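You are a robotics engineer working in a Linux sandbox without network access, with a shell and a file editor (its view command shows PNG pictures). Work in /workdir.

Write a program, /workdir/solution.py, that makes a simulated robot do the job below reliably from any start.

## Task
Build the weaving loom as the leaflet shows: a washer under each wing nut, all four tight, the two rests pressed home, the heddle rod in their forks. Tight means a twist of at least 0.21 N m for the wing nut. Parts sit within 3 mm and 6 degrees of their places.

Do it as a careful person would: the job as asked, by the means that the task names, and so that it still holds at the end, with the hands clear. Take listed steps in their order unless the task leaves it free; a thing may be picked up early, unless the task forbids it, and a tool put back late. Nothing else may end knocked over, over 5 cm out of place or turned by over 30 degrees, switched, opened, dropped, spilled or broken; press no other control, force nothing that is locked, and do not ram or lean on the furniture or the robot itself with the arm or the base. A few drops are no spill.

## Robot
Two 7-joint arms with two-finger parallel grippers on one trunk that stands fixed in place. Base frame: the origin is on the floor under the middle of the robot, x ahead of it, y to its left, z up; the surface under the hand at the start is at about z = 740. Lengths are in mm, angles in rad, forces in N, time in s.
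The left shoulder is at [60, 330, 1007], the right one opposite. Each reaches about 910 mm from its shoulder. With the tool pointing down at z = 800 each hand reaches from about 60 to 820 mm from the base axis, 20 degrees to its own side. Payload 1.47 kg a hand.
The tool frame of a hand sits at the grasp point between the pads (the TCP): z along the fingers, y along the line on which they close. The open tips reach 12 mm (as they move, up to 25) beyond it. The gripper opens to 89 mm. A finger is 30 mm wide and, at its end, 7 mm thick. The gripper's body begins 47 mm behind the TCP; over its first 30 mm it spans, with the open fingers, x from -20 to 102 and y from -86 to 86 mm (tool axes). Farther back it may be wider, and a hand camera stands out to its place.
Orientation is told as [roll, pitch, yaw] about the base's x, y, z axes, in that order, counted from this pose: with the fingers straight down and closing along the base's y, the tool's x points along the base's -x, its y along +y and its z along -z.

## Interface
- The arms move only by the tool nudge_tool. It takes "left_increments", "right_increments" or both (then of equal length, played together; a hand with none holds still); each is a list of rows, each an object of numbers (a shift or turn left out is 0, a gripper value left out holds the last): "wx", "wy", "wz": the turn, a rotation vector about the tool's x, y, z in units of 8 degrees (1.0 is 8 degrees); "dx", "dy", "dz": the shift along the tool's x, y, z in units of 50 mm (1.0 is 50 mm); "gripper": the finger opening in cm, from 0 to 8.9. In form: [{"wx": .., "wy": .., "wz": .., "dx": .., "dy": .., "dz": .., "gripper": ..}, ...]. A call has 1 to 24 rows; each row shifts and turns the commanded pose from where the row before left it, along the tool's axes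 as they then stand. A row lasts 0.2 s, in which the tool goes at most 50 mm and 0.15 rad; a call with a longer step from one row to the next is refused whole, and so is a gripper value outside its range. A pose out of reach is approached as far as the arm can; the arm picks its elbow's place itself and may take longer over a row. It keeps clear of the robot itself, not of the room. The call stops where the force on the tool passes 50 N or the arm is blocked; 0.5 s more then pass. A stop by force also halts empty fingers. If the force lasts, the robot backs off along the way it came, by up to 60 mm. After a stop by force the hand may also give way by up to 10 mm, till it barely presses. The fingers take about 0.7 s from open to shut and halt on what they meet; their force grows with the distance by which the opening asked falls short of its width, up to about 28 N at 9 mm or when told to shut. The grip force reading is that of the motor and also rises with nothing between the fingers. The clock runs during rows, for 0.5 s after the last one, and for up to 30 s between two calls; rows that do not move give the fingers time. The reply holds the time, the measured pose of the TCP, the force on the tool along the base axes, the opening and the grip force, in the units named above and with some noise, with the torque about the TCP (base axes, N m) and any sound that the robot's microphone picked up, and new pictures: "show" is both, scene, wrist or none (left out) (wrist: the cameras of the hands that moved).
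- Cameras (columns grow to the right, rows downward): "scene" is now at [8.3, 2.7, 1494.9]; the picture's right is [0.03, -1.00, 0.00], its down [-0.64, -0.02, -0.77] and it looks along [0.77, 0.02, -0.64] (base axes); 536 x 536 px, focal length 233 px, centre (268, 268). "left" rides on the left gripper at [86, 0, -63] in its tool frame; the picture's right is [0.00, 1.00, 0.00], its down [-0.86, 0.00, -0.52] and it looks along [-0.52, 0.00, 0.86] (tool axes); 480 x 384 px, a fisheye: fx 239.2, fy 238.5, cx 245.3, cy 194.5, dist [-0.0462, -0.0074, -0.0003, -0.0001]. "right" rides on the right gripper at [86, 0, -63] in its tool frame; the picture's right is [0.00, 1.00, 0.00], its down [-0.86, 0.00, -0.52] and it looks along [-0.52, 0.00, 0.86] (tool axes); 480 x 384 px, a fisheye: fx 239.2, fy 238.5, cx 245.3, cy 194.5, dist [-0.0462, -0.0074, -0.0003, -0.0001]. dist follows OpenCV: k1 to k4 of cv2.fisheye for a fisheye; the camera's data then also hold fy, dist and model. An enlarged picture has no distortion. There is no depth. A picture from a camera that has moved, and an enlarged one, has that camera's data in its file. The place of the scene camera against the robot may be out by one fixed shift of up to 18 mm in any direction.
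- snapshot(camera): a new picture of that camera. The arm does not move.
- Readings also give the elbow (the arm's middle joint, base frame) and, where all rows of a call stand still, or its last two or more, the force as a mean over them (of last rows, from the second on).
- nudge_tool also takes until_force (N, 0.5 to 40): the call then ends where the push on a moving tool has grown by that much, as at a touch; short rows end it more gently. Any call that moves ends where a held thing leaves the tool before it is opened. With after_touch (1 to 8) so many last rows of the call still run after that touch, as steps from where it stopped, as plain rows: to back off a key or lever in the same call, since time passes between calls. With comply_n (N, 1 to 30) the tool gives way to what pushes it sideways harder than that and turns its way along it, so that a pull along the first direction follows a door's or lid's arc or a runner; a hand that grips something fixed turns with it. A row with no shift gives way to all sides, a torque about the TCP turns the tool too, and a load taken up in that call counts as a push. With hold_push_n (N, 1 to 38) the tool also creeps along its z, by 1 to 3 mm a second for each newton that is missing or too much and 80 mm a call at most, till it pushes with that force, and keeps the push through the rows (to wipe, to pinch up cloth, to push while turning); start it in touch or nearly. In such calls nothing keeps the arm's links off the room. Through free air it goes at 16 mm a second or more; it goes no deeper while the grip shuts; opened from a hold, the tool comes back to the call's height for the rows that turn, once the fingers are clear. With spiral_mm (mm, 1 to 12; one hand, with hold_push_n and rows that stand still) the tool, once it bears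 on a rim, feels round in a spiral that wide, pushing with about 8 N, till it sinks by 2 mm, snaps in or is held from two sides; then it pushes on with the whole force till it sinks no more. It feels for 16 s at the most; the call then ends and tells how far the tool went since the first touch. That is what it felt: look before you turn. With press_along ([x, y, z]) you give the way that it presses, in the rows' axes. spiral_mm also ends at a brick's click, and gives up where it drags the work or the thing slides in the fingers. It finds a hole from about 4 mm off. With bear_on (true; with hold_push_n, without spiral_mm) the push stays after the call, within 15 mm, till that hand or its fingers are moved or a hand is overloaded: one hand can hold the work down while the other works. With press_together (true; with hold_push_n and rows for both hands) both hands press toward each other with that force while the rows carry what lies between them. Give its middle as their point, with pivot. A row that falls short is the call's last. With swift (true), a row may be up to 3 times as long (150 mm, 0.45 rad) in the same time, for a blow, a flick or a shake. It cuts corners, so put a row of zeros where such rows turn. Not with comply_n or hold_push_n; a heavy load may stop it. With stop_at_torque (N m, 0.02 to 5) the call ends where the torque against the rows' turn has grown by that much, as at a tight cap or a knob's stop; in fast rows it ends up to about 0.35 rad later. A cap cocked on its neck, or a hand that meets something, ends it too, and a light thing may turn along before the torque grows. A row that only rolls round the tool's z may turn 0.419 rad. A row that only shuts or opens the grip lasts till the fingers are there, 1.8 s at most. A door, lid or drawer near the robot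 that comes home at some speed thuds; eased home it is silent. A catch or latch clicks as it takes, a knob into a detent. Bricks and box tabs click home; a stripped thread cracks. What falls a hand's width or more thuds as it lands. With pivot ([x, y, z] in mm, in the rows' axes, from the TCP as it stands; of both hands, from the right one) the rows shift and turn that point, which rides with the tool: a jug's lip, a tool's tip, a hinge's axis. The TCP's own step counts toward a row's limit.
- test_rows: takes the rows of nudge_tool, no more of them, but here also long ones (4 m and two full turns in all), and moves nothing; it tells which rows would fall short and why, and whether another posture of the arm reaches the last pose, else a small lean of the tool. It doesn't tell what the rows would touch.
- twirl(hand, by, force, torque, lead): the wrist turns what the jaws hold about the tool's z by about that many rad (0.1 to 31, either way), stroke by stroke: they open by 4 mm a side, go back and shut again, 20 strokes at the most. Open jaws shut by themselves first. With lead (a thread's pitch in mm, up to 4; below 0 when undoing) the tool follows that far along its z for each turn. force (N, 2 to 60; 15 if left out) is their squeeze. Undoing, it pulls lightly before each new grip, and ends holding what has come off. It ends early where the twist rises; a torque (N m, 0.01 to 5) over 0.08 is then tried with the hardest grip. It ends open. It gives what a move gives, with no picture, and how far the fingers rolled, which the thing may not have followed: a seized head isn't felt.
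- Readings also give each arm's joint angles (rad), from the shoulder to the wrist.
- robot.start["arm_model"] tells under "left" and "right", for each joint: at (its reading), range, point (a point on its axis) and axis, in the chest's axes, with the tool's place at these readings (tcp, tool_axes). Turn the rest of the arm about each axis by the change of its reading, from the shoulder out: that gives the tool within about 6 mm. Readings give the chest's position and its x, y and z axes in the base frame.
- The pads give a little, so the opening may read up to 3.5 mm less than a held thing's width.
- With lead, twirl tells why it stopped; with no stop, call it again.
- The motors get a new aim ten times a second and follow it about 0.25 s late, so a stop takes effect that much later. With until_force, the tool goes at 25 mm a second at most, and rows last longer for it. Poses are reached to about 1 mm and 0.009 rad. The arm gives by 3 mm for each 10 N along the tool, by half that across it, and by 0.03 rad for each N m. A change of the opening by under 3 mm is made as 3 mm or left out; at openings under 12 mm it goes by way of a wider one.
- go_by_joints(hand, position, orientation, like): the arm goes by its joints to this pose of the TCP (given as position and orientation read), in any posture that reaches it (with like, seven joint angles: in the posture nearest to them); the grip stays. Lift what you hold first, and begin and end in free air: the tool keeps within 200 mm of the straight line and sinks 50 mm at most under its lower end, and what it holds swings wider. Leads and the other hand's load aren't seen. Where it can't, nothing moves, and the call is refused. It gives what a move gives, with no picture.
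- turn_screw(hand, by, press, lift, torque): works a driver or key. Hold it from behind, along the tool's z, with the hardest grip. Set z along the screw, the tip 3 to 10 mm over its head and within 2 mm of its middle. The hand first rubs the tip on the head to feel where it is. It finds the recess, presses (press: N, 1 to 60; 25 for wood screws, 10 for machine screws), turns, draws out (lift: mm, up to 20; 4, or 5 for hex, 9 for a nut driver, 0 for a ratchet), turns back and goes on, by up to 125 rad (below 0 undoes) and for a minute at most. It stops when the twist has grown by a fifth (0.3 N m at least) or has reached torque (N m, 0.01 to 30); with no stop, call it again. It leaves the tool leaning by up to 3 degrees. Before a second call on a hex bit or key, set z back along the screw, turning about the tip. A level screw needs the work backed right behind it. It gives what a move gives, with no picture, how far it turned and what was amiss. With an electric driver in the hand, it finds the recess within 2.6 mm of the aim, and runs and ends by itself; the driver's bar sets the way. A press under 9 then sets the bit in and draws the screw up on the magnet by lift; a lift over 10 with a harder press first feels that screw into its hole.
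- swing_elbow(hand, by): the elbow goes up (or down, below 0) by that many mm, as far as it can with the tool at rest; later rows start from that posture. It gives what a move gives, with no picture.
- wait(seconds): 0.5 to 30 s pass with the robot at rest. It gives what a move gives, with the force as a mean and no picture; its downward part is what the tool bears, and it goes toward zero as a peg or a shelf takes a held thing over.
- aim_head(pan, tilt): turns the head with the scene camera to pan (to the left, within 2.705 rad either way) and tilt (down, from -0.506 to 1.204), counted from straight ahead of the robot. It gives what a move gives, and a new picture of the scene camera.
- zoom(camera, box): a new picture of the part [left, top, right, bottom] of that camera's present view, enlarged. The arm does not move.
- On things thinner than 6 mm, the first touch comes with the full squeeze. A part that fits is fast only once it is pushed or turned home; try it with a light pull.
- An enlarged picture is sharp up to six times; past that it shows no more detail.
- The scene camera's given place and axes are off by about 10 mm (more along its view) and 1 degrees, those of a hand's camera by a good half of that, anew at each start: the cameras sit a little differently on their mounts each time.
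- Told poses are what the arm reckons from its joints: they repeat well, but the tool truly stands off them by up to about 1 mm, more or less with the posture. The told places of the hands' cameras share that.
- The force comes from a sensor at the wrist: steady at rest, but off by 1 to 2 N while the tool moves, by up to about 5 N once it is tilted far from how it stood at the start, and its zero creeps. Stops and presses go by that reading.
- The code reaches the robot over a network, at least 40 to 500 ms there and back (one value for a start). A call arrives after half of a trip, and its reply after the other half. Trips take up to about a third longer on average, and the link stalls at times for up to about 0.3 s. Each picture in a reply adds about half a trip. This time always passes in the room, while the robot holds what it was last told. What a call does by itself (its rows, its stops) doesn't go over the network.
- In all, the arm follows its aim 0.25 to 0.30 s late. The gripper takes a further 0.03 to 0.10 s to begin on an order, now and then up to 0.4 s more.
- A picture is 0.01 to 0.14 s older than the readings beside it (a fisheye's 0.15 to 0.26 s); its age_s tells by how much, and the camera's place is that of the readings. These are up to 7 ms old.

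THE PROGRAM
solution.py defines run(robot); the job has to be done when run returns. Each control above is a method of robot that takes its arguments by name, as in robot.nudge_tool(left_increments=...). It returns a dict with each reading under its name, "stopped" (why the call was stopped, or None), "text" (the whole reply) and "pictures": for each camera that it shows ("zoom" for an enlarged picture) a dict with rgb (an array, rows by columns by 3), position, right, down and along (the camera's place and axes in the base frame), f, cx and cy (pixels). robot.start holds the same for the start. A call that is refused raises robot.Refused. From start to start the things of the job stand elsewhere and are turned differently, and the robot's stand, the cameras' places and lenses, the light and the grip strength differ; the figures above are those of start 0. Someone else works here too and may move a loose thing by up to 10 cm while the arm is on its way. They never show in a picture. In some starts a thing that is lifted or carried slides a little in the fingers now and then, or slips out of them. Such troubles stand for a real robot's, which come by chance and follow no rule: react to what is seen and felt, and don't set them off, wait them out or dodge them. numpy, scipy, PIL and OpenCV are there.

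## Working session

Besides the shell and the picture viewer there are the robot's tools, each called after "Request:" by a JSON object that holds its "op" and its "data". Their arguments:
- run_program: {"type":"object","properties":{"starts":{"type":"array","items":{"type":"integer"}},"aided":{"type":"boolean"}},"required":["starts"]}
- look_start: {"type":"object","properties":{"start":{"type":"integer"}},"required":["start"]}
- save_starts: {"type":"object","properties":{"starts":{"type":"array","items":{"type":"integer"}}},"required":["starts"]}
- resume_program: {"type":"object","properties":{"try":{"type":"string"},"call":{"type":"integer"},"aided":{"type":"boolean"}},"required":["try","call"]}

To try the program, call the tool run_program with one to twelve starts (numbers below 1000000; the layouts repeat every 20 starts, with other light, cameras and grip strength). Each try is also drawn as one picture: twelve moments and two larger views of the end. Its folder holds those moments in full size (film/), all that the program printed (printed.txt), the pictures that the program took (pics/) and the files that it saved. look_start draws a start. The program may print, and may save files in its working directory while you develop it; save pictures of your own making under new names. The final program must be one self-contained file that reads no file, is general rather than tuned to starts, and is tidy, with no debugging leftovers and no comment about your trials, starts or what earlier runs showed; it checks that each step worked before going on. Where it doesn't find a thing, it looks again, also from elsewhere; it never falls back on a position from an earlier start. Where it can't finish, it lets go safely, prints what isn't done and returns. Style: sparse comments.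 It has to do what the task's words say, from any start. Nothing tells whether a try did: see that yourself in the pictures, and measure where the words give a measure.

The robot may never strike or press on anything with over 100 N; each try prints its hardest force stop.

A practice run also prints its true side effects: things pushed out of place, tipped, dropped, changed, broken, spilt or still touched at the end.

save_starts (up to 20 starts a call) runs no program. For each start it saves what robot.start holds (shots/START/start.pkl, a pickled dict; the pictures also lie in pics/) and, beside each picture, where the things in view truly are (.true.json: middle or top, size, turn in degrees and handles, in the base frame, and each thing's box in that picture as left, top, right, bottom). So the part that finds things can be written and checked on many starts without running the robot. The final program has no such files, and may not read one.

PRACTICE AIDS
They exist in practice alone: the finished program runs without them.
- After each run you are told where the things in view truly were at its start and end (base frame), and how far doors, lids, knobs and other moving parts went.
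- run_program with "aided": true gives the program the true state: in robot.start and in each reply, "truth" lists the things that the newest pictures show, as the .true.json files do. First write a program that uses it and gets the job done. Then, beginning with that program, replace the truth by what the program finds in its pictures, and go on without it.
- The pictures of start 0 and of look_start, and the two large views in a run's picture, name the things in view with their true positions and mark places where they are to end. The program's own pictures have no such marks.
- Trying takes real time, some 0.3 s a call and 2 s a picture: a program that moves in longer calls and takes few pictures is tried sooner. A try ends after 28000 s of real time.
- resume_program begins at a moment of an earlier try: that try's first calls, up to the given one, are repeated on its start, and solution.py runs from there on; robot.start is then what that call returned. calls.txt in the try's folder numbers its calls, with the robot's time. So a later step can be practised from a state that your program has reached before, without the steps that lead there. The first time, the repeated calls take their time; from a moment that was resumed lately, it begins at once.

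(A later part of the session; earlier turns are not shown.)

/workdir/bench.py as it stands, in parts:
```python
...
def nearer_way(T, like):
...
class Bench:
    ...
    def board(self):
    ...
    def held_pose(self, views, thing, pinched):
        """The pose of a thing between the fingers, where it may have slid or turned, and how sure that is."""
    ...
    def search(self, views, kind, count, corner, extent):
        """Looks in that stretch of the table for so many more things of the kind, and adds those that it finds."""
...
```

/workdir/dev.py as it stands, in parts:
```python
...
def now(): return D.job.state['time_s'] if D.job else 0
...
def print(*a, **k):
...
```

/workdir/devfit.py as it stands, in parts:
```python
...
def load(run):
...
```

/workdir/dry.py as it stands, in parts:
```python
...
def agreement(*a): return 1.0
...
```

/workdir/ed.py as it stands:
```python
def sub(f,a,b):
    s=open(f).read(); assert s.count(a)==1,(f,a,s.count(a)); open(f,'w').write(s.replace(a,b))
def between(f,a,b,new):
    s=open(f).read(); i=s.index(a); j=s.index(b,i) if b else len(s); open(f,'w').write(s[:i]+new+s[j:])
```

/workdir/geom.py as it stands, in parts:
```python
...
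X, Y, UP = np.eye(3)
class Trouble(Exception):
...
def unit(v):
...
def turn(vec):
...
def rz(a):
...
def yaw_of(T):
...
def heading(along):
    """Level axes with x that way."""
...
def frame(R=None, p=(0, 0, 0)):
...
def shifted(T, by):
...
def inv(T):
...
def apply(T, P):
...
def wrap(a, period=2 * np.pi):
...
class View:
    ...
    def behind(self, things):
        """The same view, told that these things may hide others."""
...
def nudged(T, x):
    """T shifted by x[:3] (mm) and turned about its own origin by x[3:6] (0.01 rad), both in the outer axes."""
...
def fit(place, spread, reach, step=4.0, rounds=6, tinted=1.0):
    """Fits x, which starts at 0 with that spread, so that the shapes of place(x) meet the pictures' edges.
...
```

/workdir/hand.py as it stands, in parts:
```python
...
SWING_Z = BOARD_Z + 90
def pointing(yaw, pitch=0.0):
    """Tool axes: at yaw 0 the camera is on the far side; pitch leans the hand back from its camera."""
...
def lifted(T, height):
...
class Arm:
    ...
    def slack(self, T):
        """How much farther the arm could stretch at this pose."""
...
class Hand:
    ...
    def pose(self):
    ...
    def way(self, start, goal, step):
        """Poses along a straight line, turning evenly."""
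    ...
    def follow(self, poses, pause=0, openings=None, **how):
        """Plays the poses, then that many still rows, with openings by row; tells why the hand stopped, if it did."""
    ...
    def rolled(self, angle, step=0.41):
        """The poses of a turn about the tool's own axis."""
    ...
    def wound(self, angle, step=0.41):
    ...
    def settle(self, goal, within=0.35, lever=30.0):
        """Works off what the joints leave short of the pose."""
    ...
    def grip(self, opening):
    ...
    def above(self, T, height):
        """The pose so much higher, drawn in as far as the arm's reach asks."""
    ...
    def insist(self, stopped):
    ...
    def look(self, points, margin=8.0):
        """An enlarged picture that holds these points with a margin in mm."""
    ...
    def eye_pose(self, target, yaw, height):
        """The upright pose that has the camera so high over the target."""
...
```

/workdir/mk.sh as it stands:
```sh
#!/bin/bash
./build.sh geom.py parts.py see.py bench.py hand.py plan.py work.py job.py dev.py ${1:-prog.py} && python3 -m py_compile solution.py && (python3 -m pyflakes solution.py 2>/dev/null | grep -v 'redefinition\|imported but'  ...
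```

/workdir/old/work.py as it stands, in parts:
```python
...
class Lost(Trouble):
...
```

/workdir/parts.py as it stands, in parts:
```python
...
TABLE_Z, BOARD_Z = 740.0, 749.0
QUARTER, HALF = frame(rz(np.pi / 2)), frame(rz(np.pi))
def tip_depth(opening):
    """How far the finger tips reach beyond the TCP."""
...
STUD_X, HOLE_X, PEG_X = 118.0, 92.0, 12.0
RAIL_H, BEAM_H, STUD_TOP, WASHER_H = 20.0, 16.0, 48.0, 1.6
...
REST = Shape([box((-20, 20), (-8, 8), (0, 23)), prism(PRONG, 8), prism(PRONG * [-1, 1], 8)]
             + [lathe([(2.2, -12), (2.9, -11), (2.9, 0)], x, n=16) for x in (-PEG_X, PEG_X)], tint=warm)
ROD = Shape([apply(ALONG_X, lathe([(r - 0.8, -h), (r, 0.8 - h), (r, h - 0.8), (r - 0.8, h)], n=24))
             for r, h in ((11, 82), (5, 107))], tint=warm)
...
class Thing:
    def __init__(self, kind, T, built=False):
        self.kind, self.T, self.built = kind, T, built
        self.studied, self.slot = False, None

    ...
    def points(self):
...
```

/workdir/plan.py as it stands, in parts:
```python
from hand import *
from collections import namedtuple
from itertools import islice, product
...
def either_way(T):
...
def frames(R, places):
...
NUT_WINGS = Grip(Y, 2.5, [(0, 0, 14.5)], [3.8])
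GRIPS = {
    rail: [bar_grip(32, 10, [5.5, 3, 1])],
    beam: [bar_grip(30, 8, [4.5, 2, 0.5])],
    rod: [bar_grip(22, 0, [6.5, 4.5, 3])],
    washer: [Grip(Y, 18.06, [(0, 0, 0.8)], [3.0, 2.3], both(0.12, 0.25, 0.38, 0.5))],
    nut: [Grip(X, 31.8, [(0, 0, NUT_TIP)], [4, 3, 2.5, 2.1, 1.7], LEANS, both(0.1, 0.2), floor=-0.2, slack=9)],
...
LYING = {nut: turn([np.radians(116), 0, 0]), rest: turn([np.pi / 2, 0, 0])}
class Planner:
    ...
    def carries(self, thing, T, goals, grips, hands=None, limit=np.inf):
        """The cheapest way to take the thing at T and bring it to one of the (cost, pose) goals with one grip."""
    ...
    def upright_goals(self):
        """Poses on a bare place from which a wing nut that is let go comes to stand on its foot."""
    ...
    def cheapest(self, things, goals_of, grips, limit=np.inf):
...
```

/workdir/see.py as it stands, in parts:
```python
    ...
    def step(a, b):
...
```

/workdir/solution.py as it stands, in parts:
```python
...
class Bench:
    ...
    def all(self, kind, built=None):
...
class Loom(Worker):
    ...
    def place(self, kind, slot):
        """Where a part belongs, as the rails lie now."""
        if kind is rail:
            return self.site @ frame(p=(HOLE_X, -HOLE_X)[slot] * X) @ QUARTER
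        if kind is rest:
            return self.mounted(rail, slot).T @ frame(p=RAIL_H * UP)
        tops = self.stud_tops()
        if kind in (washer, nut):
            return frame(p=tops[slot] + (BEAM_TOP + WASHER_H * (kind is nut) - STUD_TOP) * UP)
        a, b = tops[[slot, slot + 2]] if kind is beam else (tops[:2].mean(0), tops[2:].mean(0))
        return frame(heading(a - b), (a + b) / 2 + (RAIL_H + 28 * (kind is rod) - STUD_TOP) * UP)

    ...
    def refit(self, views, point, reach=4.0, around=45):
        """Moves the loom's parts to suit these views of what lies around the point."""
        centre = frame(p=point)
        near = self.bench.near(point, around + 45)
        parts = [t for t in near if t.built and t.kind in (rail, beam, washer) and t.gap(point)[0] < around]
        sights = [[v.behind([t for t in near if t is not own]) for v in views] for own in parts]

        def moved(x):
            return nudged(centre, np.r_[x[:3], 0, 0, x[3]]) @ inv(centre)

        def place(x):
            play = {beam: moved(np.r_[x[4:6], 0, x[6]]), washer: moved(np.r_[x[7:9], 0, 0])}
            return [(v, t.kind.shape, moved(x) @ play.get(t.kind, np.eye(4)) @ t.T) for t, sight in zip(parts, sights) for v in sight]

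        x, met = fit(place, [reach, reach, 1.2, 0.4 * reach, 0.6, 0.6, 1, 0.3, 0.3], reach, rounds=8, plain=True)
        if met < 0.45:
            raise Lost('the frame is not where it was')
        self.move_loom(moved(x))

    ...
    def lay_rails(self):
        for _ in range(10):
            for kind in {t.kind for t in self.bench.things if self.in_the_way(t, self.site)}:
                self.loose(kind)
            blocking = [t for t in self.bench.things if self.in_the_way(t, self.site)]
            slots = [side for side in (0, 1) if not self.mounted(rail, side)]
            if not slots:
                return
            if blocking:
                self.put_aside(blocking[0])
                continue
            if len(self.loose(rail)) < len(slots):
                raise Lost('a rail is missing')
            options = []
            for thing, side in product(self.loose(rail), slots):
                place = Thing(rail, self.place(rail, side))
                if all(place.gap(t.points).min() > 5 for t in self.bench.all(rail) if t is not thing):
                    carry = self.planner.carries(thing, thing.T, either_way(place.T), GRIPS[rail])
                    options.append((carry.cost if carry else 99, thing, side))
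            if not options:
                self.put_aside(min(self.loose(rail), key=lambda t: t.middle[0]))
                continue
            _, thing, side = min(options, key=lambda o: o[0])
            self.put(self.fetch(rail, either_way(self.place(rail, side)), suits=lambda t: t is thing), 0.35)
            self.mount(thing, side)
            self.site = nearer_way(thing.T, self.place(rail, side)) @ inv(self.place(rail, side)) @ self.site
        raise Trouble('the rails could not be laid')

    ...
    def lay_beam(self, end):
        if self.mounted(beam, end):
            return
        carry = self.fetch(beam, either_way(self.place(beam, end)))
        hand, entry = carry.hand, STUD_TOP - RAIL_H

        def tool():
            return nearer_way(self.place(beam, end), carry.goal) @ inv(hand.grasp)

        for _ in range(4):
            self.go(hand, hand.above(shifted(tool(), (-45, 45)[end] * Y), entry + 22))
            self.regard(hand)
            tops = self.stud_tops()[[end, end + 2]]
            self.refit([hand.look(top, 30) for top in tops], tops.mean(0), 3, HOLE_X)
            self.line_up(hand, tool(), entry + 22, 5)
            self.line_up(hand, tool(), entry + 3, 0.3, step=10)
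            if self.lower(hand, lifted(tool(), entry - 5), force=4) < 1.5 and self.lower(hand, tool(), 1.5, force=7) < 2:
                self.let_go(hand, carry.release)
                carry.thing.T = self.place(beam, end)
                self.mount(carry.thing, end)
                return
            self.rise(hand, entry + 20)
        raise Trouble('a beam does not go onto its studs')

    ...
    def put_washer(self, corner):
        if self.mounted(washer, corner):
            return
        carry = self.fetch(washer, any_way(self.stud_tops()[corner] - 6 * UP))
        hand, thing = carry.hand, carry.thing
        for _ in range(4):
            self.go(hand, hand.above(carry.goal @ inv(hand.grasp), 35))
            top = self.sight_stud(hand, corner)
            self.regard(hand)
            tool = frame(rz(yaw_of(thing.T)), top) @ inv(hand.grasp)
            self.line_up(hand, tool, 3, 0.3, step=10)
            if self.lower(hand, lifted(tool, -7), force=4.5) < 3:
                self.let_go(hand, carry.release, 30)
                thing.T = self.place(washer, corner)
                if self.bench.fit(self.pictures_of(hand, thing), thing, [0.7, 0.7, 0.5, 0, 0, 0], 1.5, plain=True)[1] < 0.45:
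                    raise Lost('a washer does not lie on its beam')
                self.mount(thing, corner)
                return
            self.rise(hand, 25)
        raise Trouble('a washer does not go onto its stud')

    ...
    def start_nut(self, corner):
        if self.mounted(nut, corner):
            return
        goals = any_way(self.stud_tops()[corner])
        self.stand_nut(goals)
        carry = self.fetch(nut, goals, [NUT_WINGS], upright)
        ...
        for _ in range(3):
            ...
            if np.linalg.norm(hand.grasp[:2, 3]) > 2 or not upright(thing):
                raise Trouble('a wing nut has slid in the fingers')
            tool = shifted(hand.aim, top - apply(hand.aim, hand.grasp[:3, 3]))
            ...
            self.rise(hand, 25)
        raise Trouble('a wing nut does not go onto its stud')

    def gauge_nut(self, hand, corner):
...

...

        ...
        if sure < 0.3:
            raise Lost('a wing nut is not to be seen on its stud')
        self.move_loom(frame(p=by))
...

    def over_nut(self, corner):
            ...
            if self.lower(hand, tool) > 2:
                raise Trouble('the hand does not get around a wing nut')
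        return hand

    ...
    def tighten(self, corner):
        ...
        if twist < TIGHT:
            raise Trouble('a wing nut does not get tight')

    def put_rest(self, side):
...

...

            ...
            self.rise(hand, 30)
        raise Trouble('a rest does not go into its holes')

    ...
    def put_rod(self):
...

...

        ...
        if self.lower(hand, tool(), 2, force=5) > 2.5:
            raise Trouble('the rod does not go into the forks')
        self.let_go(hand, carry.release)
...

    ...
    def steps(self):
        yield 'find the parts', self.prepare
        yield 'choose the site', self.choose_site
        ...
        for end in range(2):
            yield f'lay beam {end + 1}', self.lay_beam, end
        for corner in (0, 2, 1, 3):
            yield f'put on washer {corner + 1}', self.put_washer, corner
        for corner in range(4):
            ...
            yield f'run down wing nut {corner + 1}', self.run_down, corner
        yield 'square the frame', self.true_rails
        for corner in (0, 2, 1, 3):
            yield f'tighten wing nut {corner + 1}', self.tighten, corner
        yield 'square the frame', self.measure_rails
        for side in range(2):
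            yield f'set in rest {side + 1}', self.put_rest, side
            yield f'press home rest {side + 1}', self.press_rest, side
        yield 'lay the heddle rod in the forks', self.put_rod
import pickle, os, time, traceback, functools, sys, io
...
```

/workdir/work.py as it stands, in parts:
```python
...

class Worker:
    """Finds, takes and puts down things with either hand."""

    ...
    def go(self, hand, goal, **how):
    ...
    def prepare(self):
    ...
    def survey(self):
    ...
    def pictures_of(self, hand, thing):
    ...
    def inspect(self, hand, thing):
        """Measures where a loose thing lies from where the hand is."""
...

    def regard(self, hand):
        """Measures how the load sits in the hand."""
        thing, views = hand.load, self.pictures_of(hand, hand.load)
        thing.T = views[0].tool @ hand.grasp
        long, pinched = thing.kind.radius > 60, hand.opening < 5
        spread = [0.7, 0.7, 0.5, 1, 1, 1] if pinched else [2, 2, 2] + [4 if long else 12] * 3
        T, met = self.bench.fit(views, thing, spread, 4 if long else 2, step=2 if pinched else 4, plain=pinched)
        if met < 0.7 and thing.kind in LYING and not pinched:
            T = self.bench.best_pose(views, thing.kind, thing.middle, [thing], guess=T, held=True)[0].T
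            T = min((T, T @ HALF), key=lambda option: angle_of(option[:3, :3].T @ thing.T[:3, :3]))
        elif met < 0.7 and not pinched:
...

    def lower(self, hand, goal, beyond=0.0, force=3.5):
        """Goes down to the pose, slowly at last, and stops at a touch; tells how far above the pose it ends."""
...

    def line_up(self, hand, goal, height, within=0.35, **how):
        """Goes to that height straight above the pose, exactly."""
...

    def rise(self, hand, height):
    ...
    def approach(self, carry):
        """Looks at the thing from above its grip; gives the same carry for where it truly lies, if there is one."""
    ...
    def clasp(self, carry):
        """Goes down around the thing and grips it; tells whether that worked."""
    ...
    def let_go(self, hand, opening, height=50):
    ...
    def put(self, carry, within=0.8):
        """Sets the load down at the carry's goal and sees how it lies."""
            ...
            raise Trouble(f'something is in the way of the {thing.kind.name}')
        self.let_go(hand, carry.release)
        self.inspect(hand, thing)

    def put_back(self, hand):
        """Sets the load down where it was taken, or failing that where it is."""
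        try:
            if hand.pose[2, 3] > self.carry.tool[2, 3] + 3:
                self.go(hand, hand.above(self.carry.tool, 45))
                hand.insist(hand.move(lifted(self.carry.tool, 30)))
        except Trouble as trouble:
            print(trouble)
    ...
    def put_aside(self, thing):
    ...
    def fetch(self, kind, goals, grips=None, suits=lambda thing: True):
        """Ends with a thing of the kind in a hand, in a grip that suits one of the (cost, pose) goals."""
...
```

View /workdir/tmp/v.png

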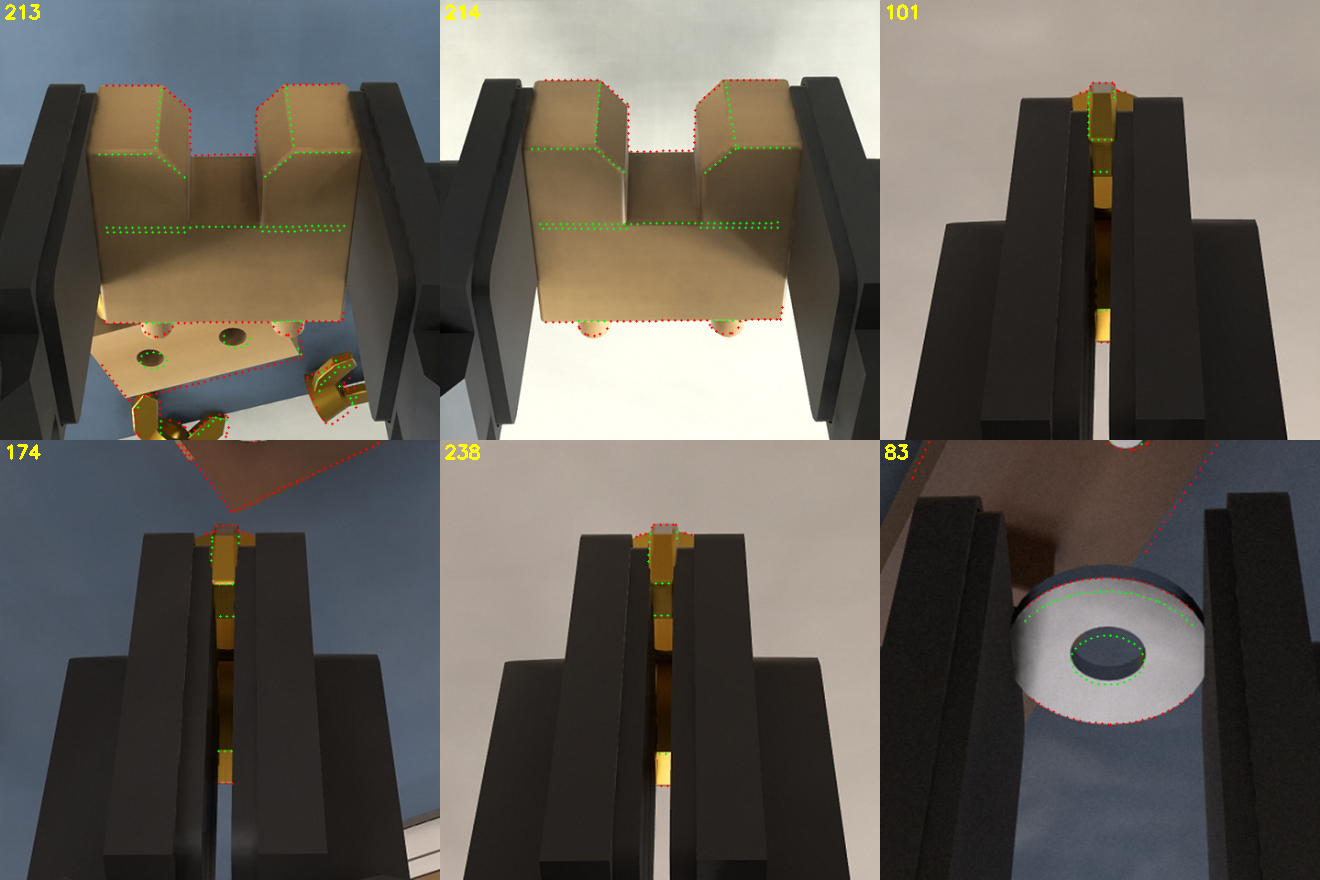

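```bash
cd /workdir; python3 - <<'E'
from ed import *
sub('parts.py',"for x in (-PEG_X, PEG_X)], tint=warm)\nROD","for x in (-PEG_X, PEG_X)], tint=warm,\n             only=lambda P, outline: outline | (np.abs(P[:, 2] - 22.5) > 0.6) | (np.abs(P[:, 0]) < 5.5))\nROD")
sub('parts.py',"self.studied, self.slot = False, None","self.studied, self.fast = False, False\n        self.slot = self.offset = None")
between('work.py','    def regard(self','    def lower(','''    def regard(self, hand):
        """Measures how the load sits in the hand."""
        thing, views = hand.load, self.pictures_of(hand, hand.load)
        thing.T = views[0].tool @ hand.grasp
        T, met = self.bench.held_pose(views, thing, hand.opening < 5)
        if met < 0.55:
            raise Lost(f'the {thing.kind.name} is not to be seen in the hand')
        thing.T, hand.grasp = T, inv(views[0].tool) @ T

''')
sub('work.py','    def line_up(self','''    def ease_in(self, hand, goal, short, force):
        """Lowers the load to the pose, feeling around where it bears on a rim; tells whether it ends less than so short."""
        ways = np.array([X, -X, 0 * X, Y, -Y, 0 * Y]) @ heading(hand.aim[:3, 0]).T
        for width in (0, 1.5, 2.5):
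            if width:
                pressed = lifted(hand.aim, -1.0)
                hand.follow([shifted(pressed, width * way) for way in ways for _ in range(2)], until_force=15)
            if self.lower(hand, goal, 0.5, force) < short:
                return True
        return False

    def line_up(self''')
sub('work.py','''        self.let_go(hand, carry.release)
        self.inspect(hand, thing)
''','''        self.let_go(hand, carry.release)
        if thing.kind is nut and thing.T[2, 2] > 0.6:
            thing.T = righted(thing)
        try:
            self.inspect(hand, thing)
        except Lost:
            if thing.kind not in LYING:
                raise
            thing.studied = False
''')
sub('work.py','class Worker:','''def righted(thing):
    """Its pose once it has rocked onto its foot."""
    rim = frame(p=thing.points[thing.points[:, 2].argmin()])
    rock = turn(unit(np.cross(thing.T[:3, 2], UP)) * np.arccos(min(thing.T[2, 2], 1)))
    return rim @ frame(rock) @ inv(rim) @ thing.T


class Worker:''')
E
cat > job.py <<'E'
from work import *

BEAM_TOP = RAIL_H + BEAM_H
CORNERS = np.array([(s * HOLE_X, t * STUD_X, STUD_TOP) for s in (1, -1) for t in (1, -1)])
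PLACES = [(kind, slot) for kind in (rail, beam, washer, nut, rest, rod) for slot in range(kind.count)]
AROUND_NUT, PINCH_Z = 42, 10.5 + tip_depth(2.5)
SEATED, TIGHT = 0.07, 0.3


def any_way(place):
    return [(0.0, frame(rz(a), place)) for a in np.arange(12) * np.pi / 6]


def upright(thing):
    return thing.T[2, 2] > 0.98


class Frame(Worker):
    """Keeps track of what is built. The site has the rails along its y; slots count from far to near and from left to right."""

    site = checked = None

    def mounted(self, kind, slot):
        return next((t for t in self.bench.all(kind, built=True) if t.slot == slot), None)

    def built(self):
        return [t for t in self.bench.things[1:] if t.built]

    def mount(self, thing, slot):
        thing.built, thing.slot = True, slot
        thing.offset = inv(self.place(thing.kind, slot)) @ thing.T

    def stud_tops(self):
        return np.array([top for side in (0, 1) for top in
                         sorted(apply(self.mounted(rail, side).T, [(s * STUD_X, 0, STUD_TOP) for s in (1, -1)]), key=lambda p: -p[1])])

    def place(self, kind, slot):
        """Where a part belongs, as the rails lie now."""
        if kind is rail:
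            return self.site @ frame(p=(HOLE_X, -HOLE_X)[slot] * X) @ QUARTER
        if kind is rest:
            return self.mounted(rail, slot).T @ frame(p=RAIL_H * UP)
        tops = self.stud_tops()
        if kind in (washer, nut):
            return frame(p=tops[slot] + (BEAM_TOP + WASHER_H * (kind is nut) - STUD_TOP) * UP)
        a, b = tops[[slot, slot + 2]] if kind is beam else (tops[:2].mean(0), tops[2:].mean(0))
        return frame(heading(a - b), (a + b) / 2 + (RAIL_H + 28 * (kind is rod) - STUD_TOP) * UP)

    def follow_rails(self, poses):
        """Puts the rails at these poses, and the site and all that is built on them to suit."""
        for side, T in enumerate(poses):
            self.mounted(rail, side).T = T
        tops = self.stud_tops()
        self.site = frame(heading(tops[0] - tops[1]), np.r_[tops[:2, :2].mean(0), BOARD_Z]) @ inv(QUARTER) @ frame(p=-HOLE_X * X)
        for t in self.built():
            t.T = t.T if t.kind is rail else self.place(t.kind, t.slot) @ t.offset

    def refit(self, views, point, reach=4.0, around=45):
        """Moves the rails to suit these views of what lies around the point, the last view most closely."""
        rails = [self.mounted(rail, side).T for side in (0, 1)]
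        rails = [frame(rz(yaw_of(T)), np.r_[T[:2, 3], BOARD_Z]) for T in rails]
        centre, axes = frame(p=point), self.site[:3, :3]
        shares = [(T[:3, 3] - point) @ axes[:, 0] / (2 * HOLE_X) for T in rails]
        near = self.bench.near(point, around + 45)
        parts = [t for t in near if t in self.built() and t.kind is not nut and t.gap(point)[0] < around]
        sights = [[v.behind([t for t in near if t is not own]) for v in views] for own in parts]
        askew = [(v.tool - views[-1].tool)[:3, 1] for v in views]

        def move(x):
            whole = nudged(centre, np.r_[x[:3], 0, 0, x[3]]) @ inv(centre)
            self.follow_rails([whole @ nudged(T, share * np.r_[axes[:, :2] @ x[4:6], 0, 0, 0, x[6]]) for T, share in zip(rails, shares)])

        def place(x):
            move(x)
            play = {beam: np.r_[x[8:10], 0], washer: np.r_[x[10:12], 0]}
            return [(v, t.kind.shape, shifted(t.T, play.get(t.kind, 0) + x[7] * by))
                    for t, sight in zip(parts, sights) for v, by in zip(sight, askew)]

        loose = 0.4 if len(self.bench.all(beam, built=True)) == 2 else reach
        for wide, tinted in ((reach, 0.6), (reach, 0), (3 * reach, 0.6)):
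            x, met = fit(place, [wide, wide, 1.2, 0.4 * wide, loose, wide, loose, 0.7, 0.6, 0.6, 0.3, 0.3], wide, rounds=8, tinted=tinted)
            move(x * (met > 0.6))
            if met > 0.6:
                return
        raise Lost('the frame is not where it was')

    def gauge(self, views, kind, slot):
        """The pose of a part at that place in these views, or None if they show none."""
        known, home = self.mounted(kind, slot), self.place(kind, slot)
        if kind is nut:
            starts, spread, reach = [lifted(home, 2) @ frame(rz(a)) for a in np.arange(6) * np.pi / 6], [0.3, 0.3, 3, 0, 0, 20], 3
        elif kind is rest:
            starts, spread, reach = [lifted(home, h) for h in (0, 4, 8)], [0.5, 0.5, 3, 1, 1, 1], 2
        else:
            starts, spread, reach = [known.T if kind is rail else home], [0.7, 0.7, 0.5, 0, 0, 0.3], 1.5
        T, met = max((self.bench.fit(views, Thing(kind, T), spread, reach, [known], rounds=8, tinted=0) for T in starts), key=lambda f: f[1])
        if kind is nut:
            met = np.sqrt(met * np.mean([agreement(view, Thing(nut, T), []) for view in views]))
        return T if met > 0.5 else None

    def audit(self):
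        """Looks straight down on the studs and the rails' middles: measures the rails and sees what is on them."""
        tops = self.stud_tops()
        spots = [tops[0], tops[:2].mean(0), tops[1], tops[3], tops[2:].mean(0), tops[2]]
        spots = spots if self.bench.all(nut, built=True) else [spots[k] for k in (0, 2, 3, 5)]
        stands = {hand: [hand.eye_pose(spot, 0, 135) for spot in spots] for hand in self.hands}
        hand = max(self.hands, key=lambda h: min(h.arm.slack(T) for T in stands[h]))
        self.go(hand, hand.above(stands[hand][0], 0), opening=89)
        views = []
        for spot, stand in zip(spots, stands[hand]):
            hand.insist(hand.move(hand.above(stand, 0), pause=2))
            views.append(hand.look(spot - 20 * UP, 42))
        self.refit(views, self.site[:3, 3], 4, 200)
        missing = []
        for kind, slot in PLACES:
            thing, T = self.mounted(kind, slot), self.gauge(views, kind, slot)
            if T is None and thing and not (kind is washer and self.gauge(views, nut, slot) is not None):
                missing.append(thing)
            elif T is not None and not thing and len(self.built()) >= PLACES.index((kind, 0)):
                self.bench.things.append(Thing(kind, T if kind in (nut, rest) else self.place(kind, slot)))
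                self.mount(self.bench.things[-1], slot)
        self.bench.things = [t for t in self.bench.things if t not in missing]
        if missing:
            raise Lost(f'a {missing[0].kind.name} is not in its place')
        self.checked = len(self.built())

    def find_frame(self, views):
        """Finds the rails under the beams anew, wherever the frame was pushed."""
        kept, self.bench.things = self.bench.things, self.bench.things[:1]
        found = self.bench.search(views, rail, 2, self.site[:2, 3] - 270, (540, 540))
        self.bench.things = kept
        if len(found) < 2:
            raise Lost('the frame is not in sight')
        found.sort(key=lambda t: -t.middle @ self.site[:3, 0])
        self.follow_rails([nearer_way(t.T, self.mounted(rail, side).T) for side, t in enumerate(found)])
        self.refit(views, self.site[:3, 3], 5, 200)

    def take_stock(self, views):
        self.checked = None
        self.bench.things = [t for t in self.bench.things if t.built]
        if self.bench.all(beam) and len(self.bench.all(rail)) == 2:
            try:
                self.refit(views, self.site[:3, 3], 5, 200)
            except Lost:
                self.find_frame(views)
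        else:
            for thing in self.built():
                thing.T, met = self.bench.fit(views, thing, [4, 4, 0.3, 0.1, 0.1, 2], 4)
                thing.built = thing.kind is rail and met > 0.5
        if len(self.bench.all(rail, built=True)) == 2:
            self.audit()
        super().take_stock(views)


class Loom(Frame):
    """The steps of the job."""

    def begin(self):
        def cost(site):
            x, y = (site[:3, 3] - self.bench.board[:3, 3])[:2]
            blocking = sum(self.in_the_way(t, site) for t in self.bench.things[1:])
            return 0.4 * max(20 - self.slack_at(apply(site, CORNERS)), 0) + blocking + abs(x + 55) / 50 + abs(y - 30) / 200

        self.prepare()
        sites = (self.bench.board @ frame(p=[x, y, 0]) for x in (-68, -62, -55) for y in range(-20, 150, 10))
        self.site = self.first_site = min(sites, key=cost)

    def slack_at(self, tops):
        tools = frames(pointing(0), tops + 35 * UP)
        return np.max([hand.arm.slack(tools) for hand in self.hands], 0).min()

    def in_the_way(self, thing, site):
        return (not thing.built and thing.kind is not rail
                and (np.abs(apply(inv(site), thing.points)[:, :2]) < [HOLE_X + 24, 146]).all(1).any())

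    def lay_rail(self):
        """Lays a rail, or first clears one thing out of its way."""
        for kind in {t.kind for t in self.bench.things if self.in_the_way(t, self.site)}:
            self.loose(kind)
        blocking = [t for t in self.bench.things if self.in_the_way(t, self.site)]
        slots = [side for side in (0, 1) if not self.mounted(rail, side)]
        if blocking:
            return self.put_aside(blocking[0])
        if len(self.loose(rail)) < len(slots):
            raise Lost('a rail is missing')
        options = []
        for thing, side in product(self.loose(rail), slots):
            place = Thing(rail, self.place(rail, side))
            if all(place.gap(t.points).min() > 5 for t in self.bench.all(rail) if t is not thing):
                carry = self.planner.carries(thing, thing.T, either_way(place.T), GRIPS[rail])
                options.append((carry.cost if carry else 99, thing, side))
        if not options:
            return self.put_aside(min(self.loose(rail), key=lambda t: t.middle[0]))
        _, thing, side = min(options, key=lambda o: o[0])
        self.put(self.fetch(rail, either_way(self.place(rail, side)), suits=lambda t: t is thing), 0.35)
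        self.mount(thing, side)
        self.site = nearer_way(thing.T, self.place(rail, side)) @ inv(self.place(rail, side)) @ self.site
        self.checked = None

    def correction(self):
        """How the near rail has to move for the frame to be square and within reach; None if it is."""
        near, framed = self.mounted(rail, 1).T, bool(self.bench.all(beam, built=True))
        off = (apply(inv(self.site), self.stud_tops()) - CORNERS)[2:]
        if framed and self.slack_at(self.stud_tops()) < 3:
            return frame(p=self.first_site[:3, 3] - self.site[:3, 3])
        if framed and abs(off[:, 1].mean()) > 3 and not any(t.fast for t in self.built()):
            return frame(p=-off[:, 1].mean() * self.site[:3, 1])
        if not framed and (abs(off[:, 1].mean()) > 1.8 or np.abs(off[:, 0]).max() > 1.3):
            return nearer_way(self.place(rail, 1), near) @ inv(near)
        return None

    def slide_rail(self):
        thing, change, self.checked = self.mounted(rail, 1), self.correction(), None
        carry = self.planner.carries(thing, thing.T, [(0, thing.T)], GRIPS[rail])
        carry = carry and self.approach(carry)
        if carry and self.clasp(carry):
            hand, start = carry.hand, thing.T
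            self.regard(hand)
            tool = change @ carry.tool @ carry.grasp @ inv(hand.grasp)
            tool = frame(rz(yaw_of(tool @ inv(hand.pose))) @ hand.pose[:3, :3], np.r_[tool[:2, 3], hand.pose[2, 3]])
            hand.insist(hand.move(tool, step=1 + np.linalg.norm(tool - hand.pose) / 20, pause=1))
            hand.settle(tool, 0.3, STUD_X)
            self.let_go(hand, carry.release)
            if self.bench.all(beam, built=True):
                along = self.site[:3, 0] * ((thing.T - start)[:3, 3] @ self.site[:3, 0])
                self.follow_rails([shifted(self.mounted(rail, 0).T, along), thing.T])

    def sight(self, hand, points, margin, last=None, both_sides=True):
        """Measures the frame at these points with the wrist turned aside, and at last turned to that angle."""
        last = hand.winding if last is None else last
        hand.insist(hand.follow(hand.wound(last - 1.45 * np.sign(last)), pause=2))
        views = [hand.look(point, margin) for point in points]
        hand.insist(hand.follow(hand.wound(last), pause=2))
        views += [hand.look(point, margin) for point in points if both_sides]
        self.refit(views, np.mean(points, 0), 3, 45 if len(points) == 1 else HOLE_X)
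        self.regard(hand)

    def set_in(self, thing, slot):
        """Looks whether a part that was let go is in its place, and counts it as built if so."""
        hand, thing.T = self.busy[0], nearer_way(self.place(thing.kind, slot), thing.T)
        self.mount(thing, slot)
        if self.gauge(self.pictures_of(hand, thing), thing.kind, slot) is None:
            thing.built = False
            raise Lost(f'a {thing.kind.name} is not in its place')

    def lay_beam(self, end):
        carry = self.fetch(beam, either_way(self.place(beam, end)))
        hand, entry = carry.hand, STUD_TOP - RAIL_H

        def tool():
            return nearer_way(self.place(beam, end), carry.goal) @ inv(hand.grasp)

        for _ in range(3):
            self.go(hand, hand.above(tool(), entry + 25))
            self.sight(hand, self.stud_tops()[[end, end + 2]] - 10 * UP, 30, both_sides=False)
            self.line_up(hand, tool(), entry + 3, 0.3, step=10)
            if self.ease_in(hand, lifted(tool(), entry - 7), 2, 4) and self.lower(hand, tool(), 1.0, force=7) < 6:
                self.let_go(hand, carry.release, 70)
                return self.set_in(carry.thing, end)
            self.rise(hand, entry + 20)
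        raise Trouble('a beam does not go onto its studs')

    def put_washer(self, corner):
        carry = self.fetch(washer, any_way(self.stud_tops()[corner] - 6 * UP))
        hand, thing = carry.hand, carry.thing
        for _ in range(3):
            self.go(hand, hand.above(carry.goal @ inv(hand.grasp), 35))
            self.sight(hand, [self.stud_tops()[corner] - 10 * UP], 24)
            tool = frame(rz(yaw_of(thing.T)), self.stud_tops()[corner]) @ inv(hand.grasp)
            self.line_up(hand, tool, 3, 0.3, step=10)
            if self.ease_in(hand, lifted(tool, -7), 3, 4.5):
                self.let_go(hand, carry.release, 30)
                return self.set_in(thing, corner)
            self.rise(hand, 25)
        raise Trouble('a washer does not go onto its stud')

    def start_nut(self, corner):
        """Sets a wing nut on the stud and screws it on, or first stands one on its foot."""
        goals = any_way(self.stud_tops()[corner])
        if not self.planner.cheapest(self.loose(nut, upright), lambda thing: goals, [NUT_WINGS]):
            return self.put(self.fetch(nut, self.planner.upright_goals()))
        carry = self.fetch(nut, goals, [NUT_WINGS], upright)
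        hand, thing = carry.hand, carry.thing
        for _ in range(3):
            self.go(hand, hand.above(carry.goal @ inv(carry.grasp), 30))
            self.sight(hand, [self.stud_tops()[corner] - 10 * UP], 24, 1.8)
            if np.linalg.norm(hand.grasp[:2, 3]) > 2 or not upright(thing):
                raise Trouble('a wing nut has slid in the fingers')
            tool = shifted(hand.aim, self.stud_tops()[corner] - apply(hand.aim, hand.grasp[:3, 3]))
            self.line_up(hand, tool, 2.5, 0.3, step=10)
            if self.ease_in(hand, lifted(tool, -5), 3, 3):
                hand.load = None
                self.mount(thing, corner)
                return self.screw_on(corner, hand)
            self.rise(hand, 25)
        raise Trouble('a wing nut does not go onto its stud')

    def pinch_nut(self, corner):
        """Takes a nut on its stud by the wings."""
        thing = self.mounted(nut, corner)
        tool = frame(pointing(0), self.place(nut, corner)[:3, 3] + PINCH_Z * UP)
        hand = max(self.hands, key=lambda h: min(h.arm.slack(tool), 40) + 20 * (h in self.busy))
        self.go(hand, hand.above(tool, 35), opening=AROUND_NUT)
        views = []
        for angle in (0.3, 1.8):
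            hand.insist(hand.follow(hand.wound(angle), pause=2))
            views.append(hand.look(thing.middle, 26))
        self.refit(views, thing.middle, 3)
        T = self.gauge(views, nut, corner)
        if T is None:
            raise Lost('a wing nut is not to be seen on its stud')
        thing.T = frame(rz(yaw_of(T)), np.r_[self.stud_tops()[corner][:2], T[2, 3]])
        hand.insist(hand.follow(hand.rolled(-wrap(yaw_of(T) - yaw_of(hand.aim) + 0.6, np.pi) + 0.6), pause=1))
        tool = frame(hand.aim[:3, :3], thing.T[:3, 3] + PINCH_Z * UP)
        self.line_up(hand, tool, 20)
        if self.lower(hand, tool) > 2:
            raise Trouble('the hand does not get around a wing nut')
        hand.grip(0)
        return hand

    def grip_anew(self, hand, axis, height):
        """Lets go of the wings, goes back by half a turn if the wrist has room for that, and pinches them again."""
        hand.aim = hand.pose
        still = [hand.aim] * 2
        back = frame(rz(yaw_of(hand.pose)) @ np.diag([1, -1, -1]), np.r_[axis, height])
        count = 8 * (hand.winding < -0.3)
        poses = still[:1] + [back @ frame(rz(-np.pi * k / 8)) for k in range(count + 1)]
        hand.insist(hand.follow(poses, pause=2, openings={0: AROUND_NUT, len(poses) + 1: 0}))
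        if not 1.5 < hand.opening < 4:
            raise Lost('the wings of a nut are not between the fingers')

    def screw_on(self, corner, hand=None):
        """Runs a nut down by half turns until it bears on the washer, and then tightens it."""
        hand = hand or self.pinch_nut(corner)
        thing, axis, seat = self.mounted(nut, corner), self.stud_tops()[corner][:2], self.place(nut, corner)[2, 3]
        gap = min(thing.T[2, 3] - seat, 5.5)
        for _ in range(20):
            stroke = min(hand.winding + 1.4, np.pi) if hand.winding > 0 else hand.winding + 2.8
            stopped = hand.follow(hand.rolled(stroke, 0.41 if gap > 1.8 else 0.14), hold_push_n=4, stop_at_torque=SEATED)
            gap = max(gap - stroke / (2 * np.pi), 0)
            self.grip_anew(hand, axis, seat + gap + PINCH_Z)
            if stopped and self.tighten(hand):
                break
        else:
            raise Trouble('a wing nut does not get tight')
        thing.T = frame(rz(yaw_of(hand.pose)), self.place(nut, corner)[:3, 3])
        self.let_go(hand, AROUND_NUT, 30)
        self.mount(thing, corner)
        T = self.gauge(self.pictures_of(hand, thing), nut, corner)
        if T is None or T[2, 3] - seat > 2:
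            raise Lost('a wing nut does not bear on its washer')
        thing.fast = True

    def tighten(self, hand):
        """Turns the pinched nut on while pressing the frame to the board; tells whether the twist rose as it should."""
        hand.follow([hand.aim] * 4, hold_push_n=20)
        stopped = hand.follow(hand.rolled(min(1.4, hand.winding + 2.8), 0.04), hold_push_n=20, stop_at_torque=TIGHT)
        hand.aim = hand.pose
        return 'torque' in (stopped or '')

    def put_rest(self, side):
        carry = self.fetch(rest, either_way(lifted(self.place(rest, side), 3)))
        hand, thing = carry.hand, carry.thing

        def tool():
            return nearer_way(self.place(rest, side), carry.goal) @ inv(hand.grasp)

        for _ in range(3):
            self.go(hand, hand.above(tool(), 55))
            middle = self.place(rest, side)[:3, 3]
            self.refit([hand.look(middle, 35)], middle, 3)
            self.regard(hand)
            self.line_up(hand, tool(), 14.5, 0.35, step=10)
            if self.ease_in(hand, lifted(tool(), 8), 1.5, 6):
                self.lower(hand, tool(), force=15)
                self.mount(thing, side)
                self.let_go(hand, carry.release)
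                return
            self.rise(hand, 30)
        raise Trouble('a rest does not go into its holes')

    def press_rest(self, side):
        thing, home = self.mounted(rest, side), self.place(rest, side)
        tool = frame(pointing(yaw_of(self.site)), home[:3, 3] + (38 + tip_depth(24)) * UP)
        hand = max(self.hands, key=lambda h: min(h.arm.slack(tool), 40) + 20 * (h in self.busy))
        self.go(hand, hand.above(tool, 45), opening=24)
        self.line_up(hand, tool, 20)
        self.lower(hand, tool, 2)
        for force in (10, 20, 30, 38):
            hand.follow([hand.aim] * 8, hold_push_n=force)
            hand.aim = hand.pose
        self.rise(hand, 45)
        T = self.gauge(self.pictures_of(hand, thing), rest, side)
        if T is None:
            raise Lost('a rest is not in its place')
        thing.T, thing.fast = T, True
        self.mount(thing, side)

    def put_rod(self):
        carry = self.fetch(rod, either_way(self.place(rod, 0)))
        hand = carry.hand

        def tool():
            return nearer_way(self.place(rod, 0), carry.goal) @ inv(hand.grasp)

        self.go(hand, hand.above(tool(), 45))
        self.sight(hand, [self.mounted(rest, side).middle for side in (0, 1)], 36, both_sides=False)
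        self.line_up(hand, tool(), 18, 0.4, step=10)
        if not self.ease_in(hand, tool(), 2.5, 5):
            raise Trouble('the rod does not go into the forks')
        self.let_go(hand, carry.release, 70)
        self.set_in(carry.thing, 0)

    def undone(self):
        """What is still to do, in order: words, step and its arguments."""
        if self.site is None:
            yield 'find the parts', self.begin
            return
        for side in range(2):
            if not self.mounted(rail, side):
                yield f'lay rail {side + 1}', self.lay_rail
        count = len(self.built())
        if len(self.bench.all(rail, built=True)) == 2:
            if self.checked is None or (count != self.checked and count in (2, 8, len(PLACES))):
                yield 'check the frame', self.audit
            elif count == self.checked and self.correction() is not None:
                yield 'square the frame', self.slide_rail
        for end in range(2):
            if not self.mounted(beam, end):
                yield f'lay beam {end + 1}', self.lay_beam, end
        for corner in (0, 2, 1, 3):
            if not self.mounted(washer, corner):
                yield f'put on washer {corner + 1}', self.put_washer, corner
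        for corner in range(4):
            if not self.mounted(nut, corner):
                yield f'screw on wing nut {corner + 1}', self.start_nut, corner
            elif not self.mounted(nut, corner).fast:
                yield f'tighten wing nut {corner + 1}', self.screw_on, corner
        for side in range(2):
            if not self.mounted(rest, side):
                yield f'set in rest {side + 1}', self.put_rest, side
            elif not self.mounted(rest, side).fast:
                yield f'press home rest {side + 1}', self.press_rest, side
        if not self.mounted(rod, 0):
            yield 'lay the heddle rod in the forks', self.put_rod

    def free_hands(self):
        for hand in self.hands:
            if hand.load and not hand.load.built:
                self.put_back(hand)
            elif hand.pose[2, 3] < SWING_Z:
                self.let_go(hand, max(hand.opening + 5, AROUND_NUT * (hand.opening < 12)))

    def build(self):
        """Does step after step; after a mishap it puts down what it holds and looks at everything anew."""
        tries, upset = Counter(), False
        while True:
            words, step, *arguments = next(self.undone(), (None, None))
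            tries[words] += 1
            if step is None or tries[words] > 10:
                return
            try:
                if upset:
                    self.free_hands()
                    if self.site is not None:
                        self.survey()
                else:
                    step(*arguments)
                upset = False
            except Trouble as trouble:
                print(trouble)
                upset = True
E
sed -i 's/^from collections import namedtuple/from collections import Counter, namedtuple/' plan.py
```

```text
(no output)
```

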